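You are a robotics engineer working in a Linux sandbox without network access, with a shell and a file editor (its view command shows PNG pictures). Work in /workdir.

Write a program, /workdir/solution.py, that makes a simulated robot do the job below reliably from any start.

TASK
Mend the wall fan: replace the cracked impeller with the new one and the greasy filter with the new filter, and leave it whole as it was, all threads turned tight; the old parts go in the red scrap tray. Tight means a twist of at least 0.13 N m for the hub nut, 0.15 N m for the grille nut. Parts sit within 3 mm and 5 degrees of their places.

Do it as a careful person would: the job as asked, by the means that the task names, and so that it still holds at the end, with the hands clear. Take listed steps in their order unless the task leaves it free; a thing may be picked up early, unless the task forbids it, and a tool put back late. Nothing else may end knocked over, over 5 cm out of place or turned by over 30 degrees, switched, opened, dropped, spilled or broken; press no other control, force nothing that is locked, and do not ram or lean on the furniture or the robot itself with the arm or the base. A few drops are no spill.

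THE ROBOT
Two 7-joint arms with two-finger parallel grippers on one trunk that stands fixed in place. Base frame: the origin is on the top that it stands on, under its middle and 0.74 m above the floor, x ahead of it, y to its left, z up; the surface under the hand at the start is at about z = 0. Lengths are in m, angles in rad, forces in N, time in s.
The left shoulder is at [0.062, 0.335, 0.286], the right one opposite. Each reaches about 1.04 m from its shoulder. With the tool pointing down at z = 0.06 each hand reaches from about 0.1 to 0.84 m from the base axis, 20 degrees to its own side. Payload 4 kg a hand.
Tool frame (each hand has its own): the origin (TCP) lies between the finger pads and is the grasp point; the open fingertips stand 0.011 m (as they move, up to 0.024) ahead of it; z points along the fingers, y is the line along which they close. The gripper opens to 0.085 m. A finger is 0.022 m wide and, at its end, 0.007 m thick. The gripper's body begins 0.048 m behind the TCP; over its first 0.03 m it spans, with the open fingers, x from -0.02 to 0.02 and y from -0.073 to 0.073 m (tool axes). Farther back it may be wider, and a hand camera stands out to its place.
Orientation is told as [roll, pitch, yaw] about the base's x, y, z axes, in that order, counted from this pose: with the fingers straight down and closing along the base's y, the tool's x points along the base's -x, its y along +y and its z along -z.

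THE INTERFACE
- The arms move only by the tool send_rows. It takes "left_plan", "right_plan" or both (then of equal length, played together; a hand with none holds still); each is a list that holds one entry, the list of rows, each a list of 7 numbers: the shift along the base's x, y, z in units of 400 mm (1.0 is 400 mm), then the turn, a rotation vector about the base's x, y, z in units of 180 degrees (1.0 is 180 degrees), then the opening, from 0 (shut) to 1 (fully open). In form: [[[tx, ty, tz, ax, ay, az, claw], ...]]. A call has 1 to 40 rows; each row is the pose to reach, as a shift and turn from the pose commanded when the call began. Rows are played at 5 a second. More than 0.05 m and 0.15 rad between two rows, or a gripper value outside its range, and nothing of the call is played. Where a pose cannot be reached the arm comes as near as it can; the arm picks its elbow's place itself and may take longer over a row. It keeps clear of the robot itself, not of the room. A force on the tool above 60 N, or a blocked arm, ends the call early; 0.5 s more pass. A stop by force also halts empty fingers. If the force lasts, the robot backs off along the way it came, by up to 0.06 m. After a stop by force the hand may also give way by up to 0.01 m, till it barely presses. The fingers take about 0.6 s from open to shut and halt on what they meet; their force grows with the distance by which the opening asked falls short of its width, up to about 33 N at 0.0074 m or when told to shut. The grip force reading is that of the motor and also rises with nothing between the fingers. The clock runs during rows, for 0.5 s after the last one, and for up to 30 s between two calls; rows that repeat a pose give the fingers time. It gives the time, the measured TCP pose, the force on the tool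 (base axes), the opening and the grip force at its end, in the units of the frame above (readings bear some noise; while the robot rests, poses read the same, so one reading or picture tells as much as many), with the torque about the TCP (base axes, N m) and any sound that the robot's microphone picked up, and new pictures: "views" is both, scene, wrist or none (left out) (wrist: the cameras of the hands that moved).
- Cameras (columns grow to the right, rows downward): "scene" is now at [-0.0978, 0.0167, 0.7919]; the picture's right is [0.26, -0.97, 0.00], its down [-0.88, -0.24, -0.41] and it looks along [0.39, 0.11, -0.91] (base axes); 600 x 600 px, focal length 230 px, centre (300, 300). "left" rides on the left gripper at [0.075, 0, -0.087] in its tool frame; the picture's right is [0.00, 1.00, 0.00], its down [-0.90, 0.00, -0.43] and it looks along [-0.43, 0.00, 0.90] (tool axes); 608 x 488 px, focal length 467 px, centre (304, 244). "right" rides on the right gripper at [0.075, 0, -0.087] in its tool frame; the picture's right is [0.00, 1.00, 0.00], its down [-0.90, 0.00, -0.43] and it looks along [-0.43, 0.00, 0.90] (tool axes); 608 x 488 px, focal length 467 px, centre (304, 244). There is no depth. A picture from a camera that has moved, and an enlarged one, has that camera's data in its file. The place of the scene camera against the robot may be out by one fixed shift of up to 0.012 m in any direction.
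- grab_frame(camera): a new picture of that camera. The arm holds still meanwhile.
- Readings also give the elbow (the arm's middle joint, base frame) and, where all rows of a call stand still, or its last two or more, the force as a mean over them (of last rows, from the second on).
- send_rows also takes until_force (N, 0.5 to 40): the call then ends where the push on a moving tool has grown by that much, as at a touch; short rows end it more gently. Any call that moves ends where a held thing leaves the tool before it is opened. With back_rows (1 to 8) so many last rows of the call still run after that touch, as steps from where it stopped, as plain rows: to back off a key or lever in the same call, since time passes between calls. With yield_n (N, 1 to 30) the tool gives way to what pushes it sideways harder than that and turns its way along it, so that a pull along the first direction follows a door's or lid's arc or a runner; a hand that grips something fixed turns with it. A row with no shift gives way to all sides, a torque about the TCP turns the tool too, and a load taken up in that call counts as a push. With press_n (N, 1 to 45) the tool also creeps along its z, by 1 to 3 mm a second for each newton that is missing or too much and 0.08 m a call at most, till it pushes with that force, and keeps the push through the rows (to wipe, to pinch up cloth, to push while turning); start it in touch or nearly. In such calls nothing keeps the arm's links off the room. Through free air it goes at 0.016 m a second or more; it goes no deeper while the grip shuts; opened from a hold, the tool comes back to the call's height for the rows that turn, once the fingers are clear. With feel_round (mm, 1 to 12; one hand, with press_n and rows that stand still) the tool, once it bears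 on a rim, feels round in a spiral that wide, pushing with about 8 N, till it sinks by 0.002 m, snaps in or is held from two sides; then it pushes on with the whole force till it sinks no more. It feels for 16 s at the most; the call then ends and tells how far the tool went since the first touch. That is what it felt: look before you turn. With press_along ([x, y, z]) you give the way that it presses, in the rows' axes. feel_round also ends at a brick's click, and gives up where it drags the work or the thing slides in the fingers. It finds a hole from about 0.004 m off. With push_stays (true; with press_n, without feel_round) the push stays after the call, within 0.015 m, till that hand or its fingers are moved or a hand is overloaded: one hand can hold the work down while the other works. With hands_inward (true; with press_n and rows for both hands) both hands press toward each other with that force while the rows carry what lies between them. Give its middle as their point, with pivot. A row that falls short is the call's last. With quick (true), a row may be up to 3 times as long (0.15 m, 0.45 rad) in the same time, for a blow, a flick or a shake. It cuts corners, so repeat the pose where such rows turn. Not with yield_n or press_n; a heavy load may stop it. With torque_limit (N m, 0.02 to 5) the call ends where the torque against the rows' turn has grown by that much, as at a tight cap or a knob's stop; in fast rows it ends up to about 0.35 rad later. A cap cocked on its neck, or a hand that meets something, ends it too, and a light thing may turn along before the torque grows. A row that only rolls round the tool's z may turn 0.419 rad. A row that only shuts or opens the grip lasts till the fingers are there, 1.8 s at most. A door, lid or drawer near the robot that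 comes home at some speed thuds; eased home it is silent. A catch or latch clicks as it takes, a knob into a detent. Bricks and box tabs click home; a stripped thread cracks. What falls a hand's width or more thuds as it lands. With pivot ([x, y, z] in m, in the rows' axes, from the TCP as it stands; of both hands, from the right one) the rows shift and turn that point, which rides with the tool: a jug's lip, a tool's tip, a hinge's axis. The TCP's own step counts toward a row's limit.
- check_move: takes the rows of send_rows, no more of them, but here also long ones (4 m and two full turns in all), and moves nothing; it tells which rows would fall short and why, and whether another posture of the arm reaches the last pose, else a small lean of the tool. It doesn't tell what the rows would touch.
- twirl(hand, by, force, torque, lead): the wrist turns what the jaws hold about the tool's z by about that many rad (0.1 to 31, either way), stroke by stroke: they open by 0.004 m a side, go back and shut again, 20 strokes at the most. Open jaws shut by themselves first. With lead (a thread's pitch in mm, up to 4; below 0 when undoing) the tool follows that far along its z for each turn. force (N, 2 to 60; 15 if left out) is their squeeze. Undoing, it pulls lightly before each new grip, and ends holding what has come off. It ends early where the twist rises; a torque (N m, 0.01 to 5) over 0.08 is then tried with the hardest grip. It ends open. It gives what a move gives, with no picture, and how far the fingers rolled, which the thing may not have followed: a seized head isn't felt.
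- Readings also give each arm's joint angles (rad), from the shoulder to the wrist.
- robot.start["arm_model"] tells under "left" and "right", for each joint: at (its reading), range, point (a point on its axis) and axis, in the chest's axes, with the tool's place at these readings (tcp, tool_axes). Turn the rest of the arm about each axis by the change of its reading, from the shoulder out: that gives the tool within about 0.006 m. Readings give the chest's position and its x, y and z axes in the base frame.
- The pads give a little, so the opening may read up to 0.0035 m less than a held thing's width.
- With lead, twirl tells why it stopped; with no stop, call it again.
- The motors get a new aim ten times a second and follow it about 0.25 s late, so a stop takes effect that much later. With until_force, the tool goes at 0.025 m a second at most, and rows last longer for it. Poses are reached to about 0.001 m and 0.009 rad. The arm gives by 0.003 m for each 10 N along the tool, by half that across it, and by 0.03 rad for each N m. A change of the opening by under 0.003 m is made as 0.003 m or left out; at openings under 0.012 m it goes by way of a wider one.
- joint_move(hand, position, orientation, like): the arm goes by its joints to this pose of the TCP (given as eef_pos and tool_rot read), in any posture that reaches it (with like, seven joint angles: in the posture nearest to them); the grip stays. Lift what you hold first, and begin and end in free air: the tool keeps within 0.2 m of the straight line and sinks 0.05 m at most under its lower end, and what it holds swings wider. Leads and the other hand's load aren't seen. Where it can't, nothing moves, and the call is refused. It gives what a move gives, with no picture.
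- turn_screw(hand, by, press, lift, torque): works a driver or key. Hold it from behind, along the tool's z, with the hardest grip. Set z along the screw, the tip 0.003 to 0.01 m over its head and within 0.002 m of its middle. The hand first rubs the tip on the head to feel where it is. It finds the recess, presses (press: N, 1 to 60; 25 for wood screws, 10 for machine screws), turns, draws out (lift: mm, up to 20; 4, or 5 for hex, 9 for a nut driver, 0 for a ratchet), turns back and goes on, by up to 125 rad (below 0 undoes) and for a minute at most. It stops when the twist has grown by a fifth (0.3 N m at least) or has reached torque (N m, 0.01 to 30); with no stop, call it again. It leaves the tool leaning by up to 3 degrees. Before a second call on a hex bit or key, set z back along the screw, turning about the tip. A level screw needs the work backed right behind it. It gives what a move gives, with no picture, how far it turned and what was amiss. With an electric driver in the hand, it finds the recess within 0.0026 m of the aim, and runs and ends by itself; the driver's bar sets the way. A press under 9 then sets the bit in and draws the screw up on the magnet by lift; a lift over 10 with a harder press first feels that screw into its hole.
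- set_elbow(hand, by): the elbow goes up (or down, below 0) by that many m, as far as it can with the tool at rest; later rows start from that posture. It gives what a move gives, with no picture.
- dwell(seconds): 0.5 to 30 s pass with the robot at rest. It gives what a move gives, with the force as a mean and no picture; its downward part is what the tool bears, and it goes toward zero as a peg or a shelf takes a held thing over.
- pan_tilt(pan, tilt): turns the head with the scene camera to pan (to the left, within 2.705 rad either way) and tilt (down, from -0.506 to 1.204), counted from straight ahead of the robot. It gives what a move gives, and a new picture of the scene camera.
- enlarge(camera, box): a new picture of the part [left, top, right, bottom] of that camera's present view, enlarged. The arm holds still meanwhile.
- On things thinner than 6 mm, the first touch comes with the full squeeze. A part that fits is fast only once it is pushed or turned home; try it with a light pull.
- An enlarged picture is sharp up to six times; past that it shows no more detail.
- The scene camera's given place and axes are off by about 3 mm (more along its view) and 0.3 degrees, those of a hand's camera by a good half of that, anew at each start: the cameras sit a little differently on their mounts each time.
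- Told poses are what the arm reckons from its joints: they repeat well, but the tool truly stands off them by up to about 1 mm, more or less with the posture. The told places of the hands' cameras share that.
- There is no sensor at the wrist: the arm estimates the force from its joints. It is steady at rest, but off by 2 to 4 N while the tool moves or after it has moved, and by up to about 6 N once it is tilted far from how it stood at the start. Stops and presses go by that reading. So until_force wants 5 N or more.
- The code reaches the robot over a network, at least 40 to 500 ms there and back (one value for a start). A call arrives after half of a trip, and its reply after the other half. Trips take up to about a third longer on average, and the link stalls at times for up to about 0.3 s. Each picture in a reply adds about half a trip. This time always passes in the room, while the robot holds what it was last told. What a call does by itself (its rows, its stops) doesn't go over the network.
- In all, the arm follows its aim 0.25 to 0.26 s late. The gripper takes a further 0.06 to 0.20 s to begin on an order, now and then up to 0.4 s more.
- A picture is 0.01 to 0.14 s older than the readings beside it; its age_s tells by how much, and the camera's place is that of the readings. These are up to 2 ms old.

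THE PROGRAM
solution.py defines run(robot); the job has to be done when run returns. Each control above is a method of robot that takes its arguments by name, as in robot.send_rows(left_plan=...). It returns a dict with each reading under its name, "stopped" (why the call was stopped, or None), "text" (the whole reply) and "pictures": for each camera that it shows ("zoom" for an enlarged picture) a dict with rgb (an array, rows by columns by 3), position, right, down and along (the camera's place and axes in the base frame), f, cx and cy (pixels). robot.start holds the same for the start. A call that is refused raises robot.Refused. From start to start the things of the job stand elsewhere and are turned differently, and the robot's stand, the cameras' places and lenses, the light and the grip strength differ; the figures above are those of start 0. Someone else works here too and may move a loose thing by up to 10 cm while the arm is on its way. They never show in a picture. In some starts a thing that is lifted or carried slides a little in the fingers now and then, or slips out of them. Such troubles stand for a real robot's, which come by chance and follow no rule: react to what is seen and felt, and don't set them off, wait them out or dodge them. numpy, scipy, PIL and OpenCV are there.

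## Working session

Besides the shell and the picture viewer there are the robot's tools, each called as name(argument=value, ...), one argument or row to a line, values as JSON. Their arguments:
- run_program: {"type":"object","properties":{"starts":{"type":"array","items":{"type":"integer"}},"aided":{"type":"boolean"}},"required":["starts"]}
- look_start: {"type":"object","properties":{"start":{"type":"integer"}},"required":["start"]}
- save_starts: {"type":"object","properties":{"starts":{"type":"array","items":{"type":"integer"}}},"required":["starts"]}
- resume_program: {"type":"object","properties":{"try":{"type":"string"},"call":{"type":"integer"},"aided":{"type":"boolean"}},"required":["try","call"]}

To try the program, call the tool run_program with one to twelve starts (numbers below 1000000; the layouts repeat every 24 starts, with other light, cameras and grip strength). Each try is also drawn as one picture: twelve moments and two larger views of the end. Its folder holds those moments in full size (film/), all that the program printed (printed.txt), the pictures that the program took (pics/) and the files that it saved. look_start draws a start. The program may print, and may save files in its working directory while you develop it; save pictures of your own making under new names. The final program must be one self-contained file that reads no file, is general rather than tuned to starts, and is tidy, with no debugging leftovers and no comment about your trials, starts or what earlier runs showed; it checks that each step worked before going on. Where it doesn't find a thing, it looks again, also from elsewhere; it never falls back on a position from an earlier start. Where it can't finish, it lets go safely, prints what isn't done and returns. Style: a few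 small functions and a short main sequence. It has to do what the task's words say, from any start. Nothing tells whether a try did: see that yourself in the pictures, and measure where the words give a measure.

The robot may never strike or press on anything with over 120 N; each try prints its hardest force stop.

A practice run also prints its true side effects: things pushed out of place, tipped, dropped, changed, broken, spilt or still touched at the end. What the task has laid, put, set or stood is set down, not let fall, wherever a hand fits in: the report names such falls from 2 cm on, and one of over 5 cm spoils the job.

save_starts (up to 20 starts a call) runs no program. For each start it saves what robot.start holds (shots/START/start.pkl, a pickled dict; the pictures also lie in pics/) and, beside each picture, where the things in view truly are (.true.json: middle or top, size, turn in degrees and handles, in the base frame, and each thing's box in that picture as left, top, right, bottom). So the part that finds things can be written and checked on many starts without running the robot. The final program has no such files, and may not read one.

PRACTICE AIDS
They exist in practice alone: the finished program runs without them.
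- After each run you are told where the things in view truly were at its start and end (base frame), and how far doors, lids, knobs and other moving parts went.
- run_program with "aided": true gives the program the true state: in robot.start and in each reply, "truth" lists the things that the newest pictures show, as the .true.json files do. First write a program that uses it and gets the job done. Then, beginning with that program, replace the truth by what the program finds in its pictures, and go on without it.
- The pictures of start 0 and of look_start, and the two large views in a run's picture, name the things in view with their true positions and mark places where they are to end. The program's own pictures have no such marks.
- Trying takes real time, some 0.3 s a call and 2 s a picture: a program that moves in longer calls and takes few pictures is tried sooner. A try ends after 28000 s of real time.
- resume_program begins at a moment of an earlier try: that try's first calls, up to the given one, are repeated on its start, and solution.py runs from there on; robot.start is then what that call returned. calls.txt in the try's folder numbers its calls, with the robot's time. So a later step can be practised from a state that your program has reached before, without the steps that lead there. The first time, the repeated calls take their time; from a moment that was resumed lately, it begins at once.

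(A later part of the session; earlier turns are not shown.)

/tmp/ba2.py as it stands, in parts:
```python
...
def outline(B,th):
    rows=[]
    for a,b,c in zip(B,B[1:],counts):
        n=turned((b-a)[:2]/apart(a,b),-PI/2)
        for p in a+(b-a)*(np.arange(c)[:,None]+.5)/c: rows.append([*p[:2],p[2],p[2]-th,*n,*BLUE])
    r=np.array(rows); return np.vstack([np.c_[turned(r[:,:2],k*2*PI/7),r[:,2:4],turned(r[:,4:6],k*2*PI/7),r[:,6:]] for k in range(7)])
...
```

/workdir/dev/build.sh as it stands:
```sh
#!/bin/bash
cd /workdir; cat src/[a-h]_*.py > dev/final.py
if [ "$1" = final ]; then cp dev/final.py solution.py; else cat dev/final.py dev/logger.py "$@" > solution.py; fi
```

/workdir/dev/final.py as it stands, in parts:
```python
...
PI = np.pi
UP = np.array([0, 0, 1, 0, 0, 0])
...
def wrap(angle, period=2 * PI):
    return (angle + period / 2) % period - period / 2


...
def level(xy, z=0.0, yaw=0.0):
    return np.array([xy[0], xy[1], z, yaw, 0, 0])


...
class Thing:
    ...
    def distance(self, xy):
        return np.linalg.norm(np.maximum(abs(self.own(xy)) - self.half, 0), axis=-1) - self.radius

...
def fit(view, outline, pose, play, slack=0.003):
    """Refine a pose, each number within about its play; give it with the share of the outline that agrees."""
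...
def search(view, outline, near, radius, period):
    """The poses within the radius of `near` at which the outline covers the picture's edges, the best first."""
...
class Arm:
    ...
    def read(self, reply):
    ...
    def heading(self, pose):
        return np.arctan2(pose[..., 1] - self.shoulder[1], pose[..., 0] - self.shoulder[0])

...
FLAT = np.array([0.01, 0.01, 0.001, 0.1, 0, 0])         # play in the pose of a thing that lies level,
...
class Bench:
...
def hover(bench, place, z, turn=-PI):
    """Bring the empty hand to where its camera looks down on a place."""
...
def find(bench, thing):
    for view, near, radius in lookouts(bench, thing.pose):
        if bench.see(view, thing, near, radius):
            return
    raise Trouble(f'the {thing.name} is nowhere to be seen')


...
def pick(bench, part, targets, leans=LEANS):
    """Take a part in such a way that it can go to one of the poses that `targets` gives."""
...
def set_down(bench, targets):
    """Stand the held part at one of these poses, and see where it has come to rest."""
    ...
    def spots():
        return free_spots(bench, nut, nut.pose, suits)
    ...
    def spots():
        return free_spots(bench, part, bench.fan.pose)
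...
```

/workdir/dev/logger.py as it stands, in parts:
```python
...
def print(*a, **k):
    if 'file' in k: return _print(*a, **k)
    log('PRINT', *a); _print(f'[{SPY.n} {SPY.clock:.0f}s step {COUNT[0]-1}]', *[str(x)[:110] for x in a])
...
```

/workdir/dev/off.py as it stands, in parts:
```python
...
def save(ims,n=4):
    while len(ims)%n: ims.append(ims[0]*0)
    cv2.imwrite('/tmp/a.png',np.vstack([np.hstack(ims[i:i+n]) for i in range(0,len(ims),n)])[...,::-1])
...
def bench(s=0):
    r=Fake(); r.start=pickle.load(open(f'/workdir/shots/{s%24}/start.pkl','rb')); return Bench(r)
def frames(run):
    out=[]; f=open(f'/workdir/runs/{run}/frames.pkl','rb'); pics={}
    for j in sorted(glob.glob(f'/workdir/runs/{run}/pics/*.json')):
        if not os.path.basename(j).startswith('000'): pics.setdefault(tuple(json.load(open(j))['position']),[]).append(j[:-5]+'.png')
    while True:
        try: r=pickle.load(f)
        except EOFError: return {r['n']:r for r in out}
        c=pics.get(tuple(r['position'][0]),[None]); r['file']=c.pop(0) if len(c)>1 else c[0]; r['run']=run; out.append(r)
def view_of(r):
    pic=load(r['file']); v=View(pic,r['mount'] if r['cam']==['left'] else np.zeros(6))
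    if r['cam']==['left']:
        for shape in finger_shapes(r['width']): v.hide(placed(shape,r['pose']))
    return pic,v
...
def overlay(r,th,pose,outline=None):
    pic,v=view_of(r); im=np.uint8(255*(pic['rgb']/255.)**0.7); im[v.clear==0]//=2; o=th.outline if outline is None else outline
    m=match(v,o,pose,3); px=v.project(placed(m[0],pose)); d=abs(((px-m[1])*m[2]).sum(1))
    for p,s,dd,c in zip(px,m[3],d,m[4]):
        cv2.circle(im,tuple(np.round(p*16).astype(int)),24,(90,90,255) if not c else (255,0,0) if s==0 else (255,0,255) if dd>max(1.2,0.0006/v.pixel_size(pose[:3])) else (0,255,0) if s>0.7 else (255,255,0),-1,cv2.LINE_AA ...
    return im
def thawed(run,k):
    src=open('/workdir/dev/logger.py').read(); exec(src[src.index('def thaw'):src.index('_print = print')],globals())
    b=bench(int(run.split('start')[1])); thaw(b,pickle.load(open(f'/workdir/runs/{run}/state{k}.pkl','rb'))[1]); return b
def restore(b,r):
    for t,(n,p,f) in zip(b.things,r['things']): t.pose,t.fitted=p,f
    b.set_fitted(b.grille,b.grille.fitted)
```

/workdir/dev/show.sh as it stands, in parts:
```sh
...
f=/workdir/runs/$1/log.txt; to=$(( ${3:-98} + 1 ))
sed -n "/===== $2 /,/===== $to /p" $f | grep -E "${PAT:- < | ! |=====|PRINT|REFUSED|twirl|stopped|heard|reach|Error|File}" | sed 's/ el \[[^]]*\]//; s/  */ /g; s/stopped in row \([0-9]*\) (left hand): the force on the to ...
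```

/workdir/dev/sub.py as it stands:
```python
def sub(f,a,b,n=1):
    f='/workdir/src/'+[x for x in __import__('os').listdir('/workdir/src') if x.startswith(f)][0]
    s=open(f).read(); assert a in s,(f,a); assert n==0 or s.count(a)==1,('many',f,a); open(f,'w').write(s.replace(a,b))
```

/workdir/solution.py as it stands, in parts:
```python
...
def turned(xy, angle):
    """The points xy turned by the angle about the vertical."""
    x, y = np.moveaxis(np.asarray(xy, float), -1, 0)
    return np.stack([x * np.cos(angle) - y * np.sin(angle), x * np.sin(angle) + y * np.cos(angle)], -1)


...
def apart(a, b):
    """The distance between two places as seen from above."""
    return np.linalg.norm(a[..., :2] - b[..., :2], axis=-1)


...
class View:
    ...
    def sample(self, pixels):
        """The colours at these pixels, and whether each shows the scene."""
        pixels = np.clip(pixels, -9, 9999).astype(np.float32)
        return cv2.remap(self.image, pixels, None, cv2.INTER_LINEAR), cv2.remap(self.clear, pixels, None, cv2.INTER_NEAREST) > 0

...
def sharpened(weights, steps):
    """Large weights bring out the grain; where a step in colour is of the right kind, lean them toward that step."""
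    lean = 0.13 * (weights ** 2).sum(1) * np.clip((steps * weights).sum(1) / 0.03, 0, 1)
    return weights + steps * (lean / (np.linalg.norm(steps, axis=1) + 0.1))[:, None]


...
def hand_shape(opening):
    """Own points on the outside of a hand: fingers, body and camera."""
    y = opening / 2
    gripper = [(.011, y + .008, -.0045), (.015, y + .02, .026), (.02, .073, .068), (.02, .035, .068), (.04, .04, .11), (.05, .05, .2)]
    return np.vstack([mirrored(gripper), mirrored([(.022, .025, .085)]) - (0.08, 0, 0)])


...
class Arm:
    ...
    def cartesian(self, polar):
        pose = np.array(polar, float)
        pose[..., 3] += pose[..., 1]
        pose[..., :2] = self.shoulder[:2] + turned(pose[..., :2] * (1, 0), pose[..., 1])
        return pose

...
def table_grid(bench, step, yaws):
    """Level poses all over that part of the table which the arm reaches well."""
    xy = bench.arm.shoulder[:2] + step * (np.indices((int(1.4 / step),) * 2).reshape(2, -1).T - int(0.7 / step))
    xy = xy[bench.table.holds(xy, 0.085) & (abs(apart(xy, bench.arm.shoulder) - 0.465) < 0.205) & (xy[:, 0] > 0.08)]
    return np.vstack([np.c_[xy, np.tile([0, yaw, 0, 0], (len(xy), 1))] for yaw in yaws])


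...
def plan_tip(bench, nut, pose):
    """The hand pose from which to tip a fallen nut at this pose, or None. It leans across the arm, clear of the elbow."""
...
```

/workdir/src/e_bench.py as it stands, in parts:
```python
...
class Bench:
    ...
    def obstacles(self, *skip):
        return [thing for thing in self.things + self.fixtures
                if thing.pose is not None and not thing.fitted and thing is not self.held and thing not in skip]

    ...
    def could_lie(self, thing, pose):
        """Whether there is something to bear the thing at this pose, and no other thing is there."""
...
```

```bash
cd /workdir && awk -F'[][]' '$2+0>=238 && $2+0<=258' runs/055_start10/log.txt | sed 's/ el \[[^]]*\]//; s/  */ /g; s/ 0.000 0.000)/)/g' | grep -v "joint\|> travel" | cut -c1-210; echo; awk -F'[][]' '$2+0>=160 && $2+0<=185' runs/055_start10/log.txt | grep " < \|PRINT" | sed 's/  */ /g; s/ 0.000 0.000)/)/g' | cut -c1-170
```

```text
[ 238 835.1] < spot_fallen hub nut lie 0 r0.120 [1.0, 1.0, 0.38, 0.33, 0.32, 0.32] (325.6 305.7 57.2 | 1.162) ERR (-1.4 -1.3 -1.8) yaw -0.0 tilt 0 1.4s
[ 238 835.1] < see hub nut True r0.12 [] (325.6 305.7 57.2 | 1.162) ERR (-1.4 -1.3 -1.8) yaw -0.0 tilt 0 1.4s
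[ 238 835.1] SLIP hub nut from (0.6 0.2 112.3) to ('(0.8 -0.6 68.0)', 0) found (325.6 305.7 57.2 | 1.162)
[ 238 835.1] > pick hub nut 
[ 238 835.1] > approach hub nut 
[ 239 839.9] . send_ left_=10 (325.5 305.0 173.1 | -2.620 0.001 -0.002) f [-0.1, 2.8, 1.5] tz -0.09 w 0.0591 
[ 239 839.9] > find hub nut
[ 240 839.9] < spot_fallen hub nut lie 0 r0.120 [1.0, 1.0, 0.31, 0.3, 0.28, 0.24] (325.5 306.5 57.7 | 1.162) ERR (-1.5 -0.5 -1.3) yaw -0.0 tilt 0 1.4s
[ 240 839.9] < see hub nut True r0.12 [] (325.5 306.5 57.7 | 1.162) ERR (-1.5 -0.5 -1.3) yaw -0.0 tilt 0 1.4s
[ 241 842.8] . send_ left_=3 (325.7 307.2 173.6 | -2.930 0.001 -0.002) f [1.0, 2.5, 2.2] tz -0.11 w 0.0392 
[ 242 843.6] . send_ left_=1 (325.2 305.9 173.7 | -2.937 0.002 -0.002) f [0.5, 1.9, 1.3] tz -0.05 w 0.0392 
[ 243 847.8] . send_ left_=18 until=7 (325.7 306.7 84.1 | -2.932 0.002 0.005) f [1.8, 4.0, 2.8] tz 0.06 w 0.0392 
[ 243 847.8] < lower goal (325.5 306.5 64.2 | -2.935) height -0.1 0.0s
[ 244 847.8] < spot hub nut z0.058 r0.005 [0.97] (325.6 306.8 59.5 | 1.162) ERR (-1.4 -0.2 0.5) yaw -0.0 tilt 0 0.0s
[ 244 847.8] > take_hold hub nut
[ 245 849.2] . send_ left_=1 (325.7 306.7 83.9 | -2.932 0.002 0.003) f [1.3, 4.0, 2.8] tz 0.0 w 0.0259 
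[ 246 849.2] < measure_hold hub nut [1.0, 1.0] (325.9 306.8 59.9 | 1.162) ERR (-1.1 -0.2 0.9) yaw -0.0 tilt 0 off (-0.2 -0.2 -4.0) 0.0s
[ 246 849.2] > lift 
[ 247 850.5] . send_ left_=16 until=10 (324.5 306.7 83.9 | -2.932 -0.003 0.003) f [-1.8, 1.9, 2.6] tz 0.13 w 0.0257 stopped in row 3 (left hand): the force on the tool changed by as much as was asked; the comma
[ 247 850.5] ! lift Trouble('the hub nut is stuck')
[ 247 850.5] ! pick Trouble('the hub nut is stuck')
[ 247 850.5] PRINT Trouble: the hub nut is stuck
[ 247 850.5] > let_go 
[ 247 850.5] > lift 
[ 248 854.3] . send_ left_=16 until=10 (325.3 306.8 159.6 | -2.932 0.001 0.005) f [0.5, 2.7, 0.8] tz -0.09 w 0.0257 
[ 248 854.3] > set_down 
[ 249 855.3] . send_ left_=1 (326.0 307.1 163.9 | -2.932 0.001 0.005) f [0.6, 1.3, 1.9] tz 0.01 w 0.0257 
[ 250 859.7] . send_ left_=19 (316.7 -65.2 38.4 | 2.466) f [-0.2, 2.3, 2.0] tz 0.06 w 0.0257 
[ 251 859.7] < measure_hold hub nut [1.0, 1.0, 1.0] (316.5 -65.5 14.3 | 0.276 -0.001 0.003) ERR (-0.5 0.5 0.3) yaw 0.0 tilt 0 off (-0.0 0.3 -4.1) 0.0s
[ 252 860.7] . send_ left_=1 (318.8 -64.9 39.8 | 2.456 0.002 0.002) f [0.5, 2.6, 1.6] tz -0.01 w 0.0257 
[ 253 863.1] . send_ left_=10 until=7 (317.9 -64.1 24.4 | 2.457 0.002 0.000) f [-0.6, 2.4, 3.6] tz 0.06 w 0.0257 stopped in row 9 (left hand): the force on the tool changed by as much as was asked; the commande
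[ 253 863.1] < lower goal (318.0 -64.6 4.1 | -3.823 0.002 0.003) height 0.3 0.0s
[ 253 863.1] > release 
[ 254 864.1] . send_ left_=1 (317.9 -64.0 24.3 | 2.457 0.002 0.000) f [-0.5, 2.3, 3.3] tz 0.06 w 0.0397 
[ 255 865.8] . send_ left_=5 (318.0 -64.1 114.7 | 2.458 0.000 0.009) f [0.5, 2.0, 2.8] tz -0.13 w 0.0397 
[ 255 865.8] > find hub nut
[ 256 865.8] < spot_fallen hub nut lie 0 r0.120 [1.0, 1.0, 0.65, 0.46, 0.45, 0.2] (317.5 -64.5 -0.9 | 0.267) ERR (-1.5 0.5 -0.9) yaw 0.0 tilt 0 1.4s
[ 256 865.8] < see hub nut True r0.12 [] (317.5 -64.5 -0.9 | 0.267) ERR (-1.5 0.5 -0.9) yaw 0.0 tilt 0 1.4s
[ 256 865.8] > pick hub nut 
[ 256 865.8] > approach hub nut 
[ 257 868.6] . send_ left_=1 (317.1 -64.1 115.1 | 2.457 0.005 0.001) f [1.3, 2.1, 0.4] tz -0.06 w 0.0597 

[ 160 557.1] < spot_fallen greasy filter lie 0 r0.120 [1.0, 1.0, 1.0, 1.0, 1.0, 1.0] (325.8 307.1 73.1 | 1.161) ERR (-1.2 0.1 0.6) yaw 0.5 tilt 0 3.2s
[ 160 557.1] < see greasy filter True r0.12 [] (325.8 307.1 73.1 | 1.161) ERR (-1.2 0.1 0.6) yaw 0.5 tilt 0 3.2s
[ 163 567.1] < lower goal (325.8 307.1 85.1 | -1.980) height 0.2 0.0s
[ 164 567.1] < spot greasy filter z0.073 r0.005 [0.99] (326.0 307.2 72.8 | 1.162) ERR (-1.0 0.2 0.3) yaw 0.6 tilt 0 0.1s
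[ 166 568.6] < measure_hold greasy filter [0.99, 0.99] (325.2 307.6 72.9 | 1.162 0.001 0.002) ERR (-0.8 0.6 0.4) yaw 0.6 tilt 0 off (-0.4 -0.8 -12.5) 0.0s
[ 170 576.1] < measure_hold greasy filter [1.0, 1.0] (520.2 434.3 138.9 | 0.790 0.004 -0.003) ERR (-0.7 -0.6 0.4) yaw 0.3 tilt 0 off (-0.2 -0.1 -12.9) 0.0s
[ 172 584.5] < lower goal (520.0 434.5 16.9 | -2.356 0.004 0.004) height 0.4 0.0s
[ 175 587.3] < spot_fallen greasy filter lie 0 r0.120 [1.0, 1.0, 0.69, 0.68, 0.61, 0.6] (520.8 434.4 5.3 | 0.787) ERR (-0.2 0.4 0.8) yaw 0.1 tilt 0 2.3s
[ 175 587.3] < see greasy filter True r0.12 [] (520.8 434.4 5.3 | 0.787) ERR (-0.2 0.4 0.8) yaw 0.1 tilt 0 2.3s
[ 177 592.6] < see scrap tray True r0.12 [0.74, 0.72, 0.56, 0.4] (664.7 579.8 -2.7 | 0.787) ERR (98.7 98.8 -3.2) yaw 0.1 tilt 0 0.3s
[ 177 592.6] PRINT Trouble: the greasy filter is not in the tray
[ 181 596.2] < see scrap tray True r0.12 [0.92, 0.66, 0.46, 0.38] (565.4 480.4 -0.5 | 0.785) ERR (-0.6 -0.6 -1.0) yaw 0.0 tilt 0 0.2s
[ 183 599.2] < spot_fallen greasy filter lie 0 r0.120 [1.0, 1.0, 0.71, 0.69, 0.66, 0.65] (520.6 434.3 5.0 | 0.787) ERR (-0.4 0.3 0.5) yaw 0.1 tilt 0 2.1s
[ 183 599.2] < see greasy filter True r0.12 [] (520.6 434.3 5.0 | 0.787) ERR (-0.4 0.3 0.5) yaw 0.1 tilt 0 2.1s
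```

```bash
cd /workdir && dev/build.sh final && cat > /tmp/t.py <<'EOF'
exec(open('/workdir/dev/off.py').read())
F=frames('055_start10'); b=thawed('055_start10',6); r=F[177]; restore(b,r)
pic,v=view_of(r); print(b.tray.pose)
g=search(v,b.tray.outline,level(b.tray.pose,0,b.tray.pose[3]),0.12,PI)
fs=[fit(v,b.tray.outline,p,FLAT+UP*0.002,0.004) for p in g[:4]]
for f in fs: print(f)
save([overlay(r,b.tray,fs[0][0]),overlay(r,b.tray,fs[1][0])],2)
EOF
python3 /tmp/t.py; grep -h "see scrap tray" runs/05[25]*/log.txt | sed 's/.*r0.[0-9]* //' | awk '{print $1,$2}' | tr -d '[,]' | sort -n | awk '{printf "%s/%s ", $1,$2}'
```

```text
[ 0.5653  0.48   -0.0016  0.787   0.      0.    ]
(array([ 0.5654,  0.4803, -0.0014,  0.7858,  0.    ,  0.    ]), np.float64(0.7239319750111051))
(array([0.5858, 0.5009, 0.0003, 0.7839, 0.    , 0.    ]), np.float64(0.5581818898852297))
(array([ 0.6647,  0.5798, -0.0027,  0.7871,  0.    ,  0.    ]), np.float64(0.7352781856525713))
(array([ 0.4783,  0.4769, -0.007 , -0.7823,  0.    ,  0.    ]), np.float64(0.3995801417416516))
0.73/0.73 0.74/0.29 0.74/0.72 0.75/0.75 0.76/0.76 0.77/0.48 0.78/0.72 0.78/0.77 0.82/0.56 0.92/0.66 0.92/0.68 0.93/0.66 0.95/0.25 0.95/0.39 0.95/0.39 0.95/0.62 0.95/0.63 0.95/0.63 0.95/0.64 0.95/0.65 0.95/0.65 0.95/0.78 0.95/0.8 0.95/0.8 0.95/0.8 0.95/0.8 0.95/0.8 0.95/0.8 0.95/0.81 0.95/0.81 0.95/0.81 0.95/0.81 0.95/0.81 0.95/0.81 0.95/0.82 0.95/0.82 0.95/0.82 0.95/0.82 0.95/0.83 0.95/0.83 0.95/0.83 0.96/0.62 0.96/0.63 0.96/0.69 0.96/0.69 0.96/0.69 0.96/0.7 0.97/0.42 0.97/0.62 0.97/0.63 0.97/0.63 0.97/0.64 0.97/0.7 0.97/0.71 0.97/0.71 0.97/0.72 0.97/0.72 0.97/0.73 0.97/0.73 0.97/0.73 0.97/0.74 0.97/0.74 0.97/0.75 0.97/0.75 0.97/0.75 0.97/0.83 0.99/0.32 0.99/0.37 0.99/0.46 1.0/0.26 1.0/0.36 1.0/0.36 1.0/0.39 1.0/0.39 1.0/0.41 1.0/0.62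 
```

View /tmp/a.png

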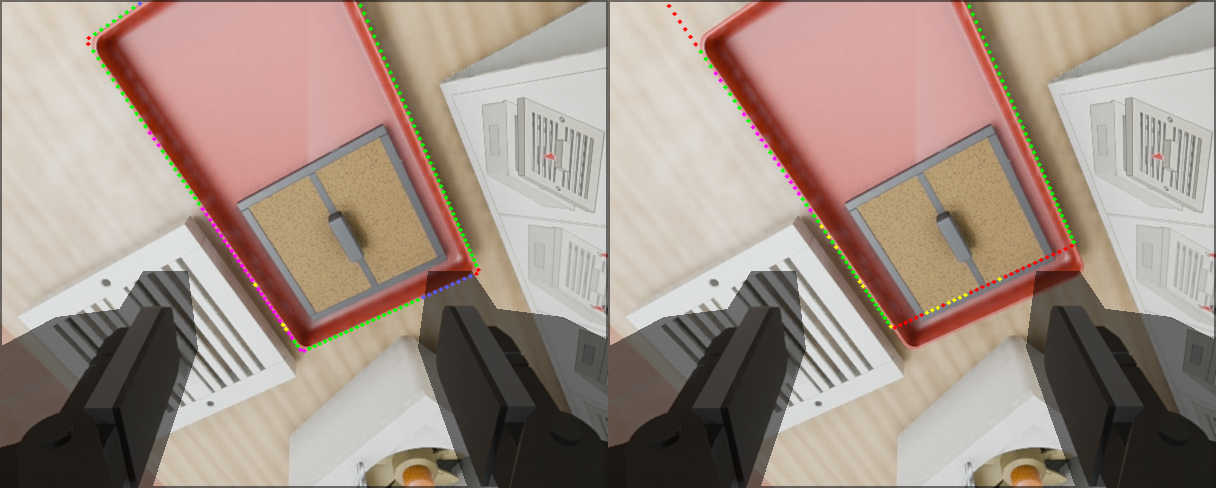

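```bash
cd /workdir && python3 - <<'EOF'
import sys; sys.path.insert(0,'dev')
from sub import sub
sub('h','''                if all(other.distance(end) > 0.055 for other in bench.obstacles(part, tray))]
    hover(bench, tray.pose, 0.24)
    find(bench, tray)
    pick(bench, part, spots)
    set_down(bench, spots())
    hover(bench, tray.pose, 0.24)
    find(bench, tray)
''','''                if all(other.distance(end) > 0.055 for other in bench.obstacles(part, tray))]

    def look_at_tray():     # from its long side, so that both its ends are in the picture
        hover(bench, tray.pose, 0.24, wrap(tray.pose[3] + PI / 2 - bench.arm.heading(tray.pose), PI) - PI)
        find(bench, tray)
    look_at_tray()
    pick(bench, part, spots)
    set_down(bench, spots())
    look_at_tray()
''')
sub('e','''        pose, share = max(fits, key=lambda one: one[1], default=(None, 0))
''','''        pose, share = max((one for one in fits if self.could_lie(thing, one[0])), key=lambda one: one[1], default=(None, 0))
''')
EOF
sed -n '/def could_lie/,/def spot(/p' src/e_bench.py
```

```text
    def could_lie(self, thing, pose):
        """Whether there is something to bear the thing at this pose, and no other thing is there."""
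        if thing is self.fan and thing.pose is not None and apart(pose, thing.pose) < 0.03:
            return True
        if thing.pitch and any(nut is not thing and nut.fitted and np.linalg.norm(nut.pose[:3] - pose[:3]) < 0.03 for nut in self.nuts):
            return False
        if thing.pitch and (pose[2] > 0.03 or self.fan.holds(pose)):
            under = self.relief(placed(0.5 * thing.footprint(), pose))
            return ((abs(under - pose[2]) < 0.013) & (under > 0.05)).any()
        if pose[2] > 0.012:
            points = placed(thing.footprint(), pose)
            return any(other.distance(points).min() < 0.01 and pose[2] - 0.03 < other.pose[2] + other.height < 0.15
                       for other in self.obstacles(thing, *self.nuts, self.hub_nut))
        core, on_table = placed(0.75 * thing.footprint(), pose), self.table is None or self.table.holds(pose)
        others = [other for other in self.obstacles(thing, self.tray) if not (other.seat and thing is self.tray)]
        return on_table and all(other.distance(core).min() > 0 for other in others)

    def best_fit(self, view, thing, near, radius, play=FLAT + UP * 0.002, slack=0.003):
        """The thing's likeliest pose within the radius of that one, and the share of its outline that agrees."""
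        guesses = [pose for pose in search(view, thing.outline, near, radius, thing.period) if self.could_lie(thing, pose)]
        fits = [fit(view, thing.outline, pose, play * (1, 1, 1, *[thing.period > 0] * 3), thing.height / 25 + slack)
                for pose in guesses[:12 if radius > 0.3 else 4 if radius > 0.03 else 1]]
        pose, share = max((one for one in fits if self.could_lie(thing, one[0])), key=lambda one: one[1], default=(None, 0))
        expected = pose is not None and thing.pose is not None and np.linalg.norm(pose[:3] - thing.pose[:3]) < 0.01
        return (pose, share) if share > (FAIR if expected else GOOD) else (None, 0)

    def spot(self, view, thing, near, radius, play=FLAT):
```

```bash
cd /workdir && python3 - <<'EOF'
import sys; sys.path.insert(0,'dev')
from sub import sub
sub('e','''        pose, share = max((one for one in fits if self.could_lie(thing, one[0])), key=lambda one: one[1], default=(None, 0))
''','''        pose, share = max(fits, key=lambda one: one[1], default=(None, 0))
''')
sub('e','''            if pose is not None:
                found.append((share''','''            if pose is not None and all(np.linalg.norm(other.pose[:3] - pose[:3]) > 0.012 for other in self.obstacles(part) if other.seat):
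                found.append((share''')
EOF
dev/build.sh final; python3 -m pyflakes solution.py 2>&1 | head; 
(timeout 570 python3 dev/mock.py 0 1 2 3 4 5 6 7 8 9 10 11 > /tmp/m1.txt 2>&1 & timeout 570 python3 dev/mock.py 12 13 14 15 16 17 18 19 20 21 22 23 > /tmp/m2.txt 2>&1; wait); cat /tmp/m1.txt /tmp/m2.txt | grep -v "^   calls" | cut -c1-120
```

```text
python3.13: No module named pyflakes
start 0 The fan is mended.
start 1 The fan is mended.
start 2 The fan is mended.
start 3 The fan is mended.
start 4 The fan is mended.
start 5 The fan is mended.
start 6 The fan is mended.
start 7 The fan is mended.
start 8 The fan is mended.
start 9 The fan is mended.
start 10 The fan is mended.
start 11 The fan is mended.
start 12 The fan is mended.
start 13 The fan is mended.
start 14 The fan is mended.
start 15 The fan is mended.
start 16 The fan is mended.
start 17 The fan is mended.
start 18 The fan is mended.
start 19 The fan is mended.
start 20 The fan is mended.
start 21 The fan is mended.
start 22 The fan is mended.
start 23 The fan is mended.
```

```bash
cd /workdir && python3 - <<'EOF'
import ast,re,collections
src=open('solution.py').read(); t=ast.parse(src)
names=collections.Counter(re.findall(r'[A-Za-z_]\w*',src))
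for n in ast.walk(t):
    if isinstance(n,(ast.FunctionDef,ast.ClassDef)) and names[n.name]<2: print('unused',n.name)
    if isinstance(n,ast.Name) and isinstance(n.ctx,ast.Store) and names[n.id]<2: print('unused',n.id,n.lineno)
    if isinstance(n,ast.alias) and names[n.asname or n.name]<2: print('unused import',n.name)
    if isinstance(n,ast.FunctionDef):
        body=[x.id for x in ast.walk(n) if isinstance(x,ast.Name)]
        for a in n.args.args:
            if a.arg not in body and a.arg!='self': print('unused arg',n.name,a.arg)
        for x in ast.walk(n):
            if isinstance(x,ast.Name) and isinstance(x.ctx,ast.Store) and body.count(x.id)<2 and x.id!='_': print('unused local',n.name,x.id)
for i,l in enumerate(src.split('\n'),1):
    if len(l)>135: print(i,len(l),l.strip()[:150])
print(len(src.split('\n')), re.findall(r'(?i)trial|start \d|earlier run|debug|todo|open\(',src))
EOF
```

```text
unused run
293 138 lines = [view.sample((pixels + side * turned(normals, PI / 2))[:, None] + offsets[:, None] * normals[:, None]) for side in (-1, 0, 1)]
296 141 profile = np.einsum('nkc,nc->nk', colours, sharpened(outline[:, 6:9], colours[:, offsets < 0].mean(1) - colours[:, offsets > 0].mean(1)))
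419 139 link = [(x, dy, z) for x in (-.017, .017) for dy, z in ((y + .004, .018), (y + .02, .022), (y - .002, .06), (.075, .055), (.075, .07))]
624 136 if thing.pitch and any(nut is not thing and nut.fitted and np.linalg.norm(nut.pose[:3] - pose[:3]) < 0.03 for nut in self.nuts):
682 139 if pose is not None and all(np.linalg.norm(other.pose[:3] - pose[:3]) > 0.012 for other in self.obstacles(part) if other.seat):
693 143 free = np.all([other.distance(grid) > 0.01 for other in (*self.nuts, self.hub_nut) if other.fitted and other.name == nut.name], axis=0)
759 138 poses = table_grid(bench, 0.02, [0] if part.radius else bench.table.pose[3] + np.arange(0, 2 * PI, PI / 10 if part.pitch else PI / 2))
870 165 ways.append((np.linalg.norm(np.diff(way[:, :3], axis=0), axis=1).sum() + way[:, 2].max() + 0.01 * (pace != (0, 1)) + 0.3 * np.abs(bulge).sum(), way))
918 136 ring_round = [bench.arm.cartesian([radius, heading, 0, 0, 0, 0]) for radius in (0.3, 0.55) for heading in np.arange(-2.4, 1.7, 0.5)]
1066 137 return all(plan_tip(bench, nut, spot + level(turned([0.008, 0], k * PI / 2), 0, 0.06 * (-1) ** k)) is not None for k in range(4))
1274 138 ends = [tray.pose[:2] + turned([x, y], tray.pose[3]) for y in (0, -0.01, 0.01)[:3 if part.radius else 1] for x in (-0.064, 0.064)]
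1374 []
```

```bash
cd /workdir && python3 - <<'EOF'
import sys; sys.path.insert(0,'dev')
from sub import sub
sub('a','''# ---------------------------------------------------------------- the things and''' if False else '''def apart(a, b):
    """The distance between two places as seen from above."""
    return np.linalg.norm(a[..., :2] - b[..., :2], axis=-1)
''','''def apart(a, b):
    """The distance between two places as seen from above."""
    return np.linalg.norm(a[..., :2] - b[..., :2], axis=-1)


def gap(a, b):
    """The distance between two places in space."""
    return np.linalg.norm(a[..., :3] - b[..., :3], axis=-1)
''')
sub('c','''    lines = [view.sample((pixels + side * turned(normals, PI / 2))[:, None] + offsets[:, None] * normals[:, None]) for side in (-1, 0, 1)]
''','''    across = pixels[:, None] + offsets[:, None] * normals[:, None]
    lines = [view.sample(across + side * turned(normals, PI / 2)[:, None]) for side in (-1, 0, 1)]
''')
sub('c','''    profile = np.einsum('nkc,nc->nk', colours, sharpened(outline[:, 6:9], colours[:, offsets < 0].mean(1) - colours[:, offsets > 0].mean(1)))
''','''    steps = colours[:, offsets < 0].mean(1) - colours[:, offsets > 0].mean(1)
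    profile = np.einsum('nkc,nc->nk', colours, sharpened(outline[:, 6:9], steps))
''')
sub('d','''    link = [(x, dy, z) for x in (-.017, .017) for dy, z in ((y + .004, .018), (y + .02, .022), (y - .002, .06), (.075, .055), (.075, .07))]
''','''    link = [(x, dy, z) for x in (-.017, .017)
            for dy, z in ((y + .004, .018), (y + .02, .022), (y - .002, .06), (.075, .055), (.075, .07))]
''')
sub('d',"if np.linalg.norm(self.pose[:3] - last[:3]) > 0.012","if gap(self.pose, last) > 0.012")
sub('e',"np.linalg.norm(nut.pose[:3] - pose[:3]) < 0.03","gap(nut.pose, pose) < 0.03")
sub('e',"np.linalg.norm(pose[:3] - thing.pose[:3]) < 0.01","gap(pose, thing.pose) < 0.01")
sub('e',"np.linalg.norm(other.pose[:3] - pose[:3]) > 0.012","gap(other.pose, pose) > 0.012")
sub('h',"np.linalg.norm(pose[:3] - seat[:3]) < within","gap(pose, seat) < within")
sub('e','''        free = np.all([other.distance(grid) > 0.01 for other in (*self.nuts, self.hub_nut) if other.fitted and other.name == nut.name], axis=0)
''','''        twins = [other for other in self.nuts if other.fitted and other.name == nut.name]
        free = np.all([other.distance(grid) > 0.01 for other in twins], axis=0)
''')
sub('f','''    poses = table_grid(bench, 0.02, [0] if part.radius else bench.table.pose[3] + np.arange(0, 2 * PI, PI / 10 if part.pitch else PI / 2))
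''','''    yaws = [0] if part.radius else bench.table.pose[3] + np.arange(0, 2 * PI, PI / 10 if part.pitch else PI / 2)
    poses = table_grid(bench, 0.02, yaws)
''')
sub('f','''                ways.append((np.linalg.norm(np.diff(way[:, :3], axis=0), axis=1).sum() + way[:, 2].max() + 0.01 * (pace != (0, 1)) + 0.3 * np.abs(bulge).sum(), way))
''','''                cost = gap(way[1:], way[:-1]).sum() + way[:, 2].max() + 0.01 * (pace != (0, 1)) + 0.3 * np.abs(bulge).sum()
                ways.append((cost, way))
''')
sub('f',"hand_shape(part.width + gap) for gap in (0.013, -0.016)","hand_shape(part.width + spare) for spare in (0.013, -0.016)")
sub('g','''    ring_round = [bench.arm.cartesian([radius, heading, 0, 0, 0, 0]) for radius in (0.3, 0.55) for heading in np.arange(-2.4, 1.7, 0.5)]
    places = [place for place in sorted(ring_round, key''','''    places = [bench.arm.cartesian([*polar, 0, 0, 0, 0]) for polar in product((0.3, 0.55), np.arange(-2.4, 1.7, 0.5))]
    places = [place for place in sorted(places, key''')
sub('g','''        return all(plan_tip(bench, nut, spot + level(turned([0.008, 0], k * PI / 2), 0, 0.06 * (-1) ** k)) is not None for k in range(4))
''','''        errors = [level(turned([0.008, 0], k * PI / 2), 0, 0.06 * (-1) ** k) for k in range(4)]
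        return all(plan_tip(bench, nut, spot + error) is not None for error in errors)
''')
sub('h','''        ends = [tray.pose[:2] + turned([x, y], tray.pose[3]) for y in (0, -0.01, 0.01)[:3 if part.radius else 1] for x in (-0.064, 0.064)]
''','''        sideways = (0, -0.01, 0.01) if part.radius else (0,)
        ends = [tray.pose[:2] + turned([x, y], tray.pose[3]) for y in sideways for x in (-0.064, 0.064)]
''')
EOF
dev/build.sh final; grep -n "\bgap\b" solution.py | cut -c1-110; python3 dev/mock.py 3 15 | cut -c1-100; python3 /tmp/t.py; cp solution.py keep/v3.py; rm -rf keep/src3; cp -r src keep/src3
```

```text
66:def gap(a, b):
486:            if gap(self.pose, last) > 0.012 or abs(wrap(self.pose[3:] - last[3:])).max() > 0.1:
632:        if thing.pitch and any(nut is not thing and nut.fitted and gap(nut.pose, pose) < 0.03 for nut in s
651:        expected = pose is not None and thing.pose is not None and gap(pose, thing.pose) < 0.01
690:            if pose is not None and all(gap(other.pose, pose) > 0.012 for other in self.obstacles(part) if
880:                cost = gap(way[1:], way[:-1]).sum() + way[:, 2].max() + 0.01 * (pace != (0, 1)) + 0.3 * np
1208:    return pose is not None and gap(pose, seat) < within and abs(pose[4:]).max() < 0.05
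start 3 The fan is mended.
   calls 295 t 630 cpu 12 moved [ 0.14  0.16  0.   -1.68  0.    0.  ]
start 15 The fan is mended.
   calls 289 t 623 cpu 17 moved [ 0.3   0.29  0.   -1.66  0.    0.  ]
[ 0.5653  0.48   -0.0016  0.787   0.      0.    ]
(array([ 0.5654,  0.4803, -0.0014,  0.7858,  0.    ,  0.    ]), np.float64(0.7239319750111051))
(array([0.5858, 0.5009, 0.0003, 0.7839, 0.    , 0.    ]), np.float64(0.5581818898852297))
(array([ 0.6647,  0.5798, -0.0027,  0.7871,  0.    ,  0.    ]), np.float64(0.7352781856525713))
(array([ 0.4783,  0.4769, -0.007 , -0.7823,  0.    ,  0.    ]), np.float64(0.3995801417416516))
```

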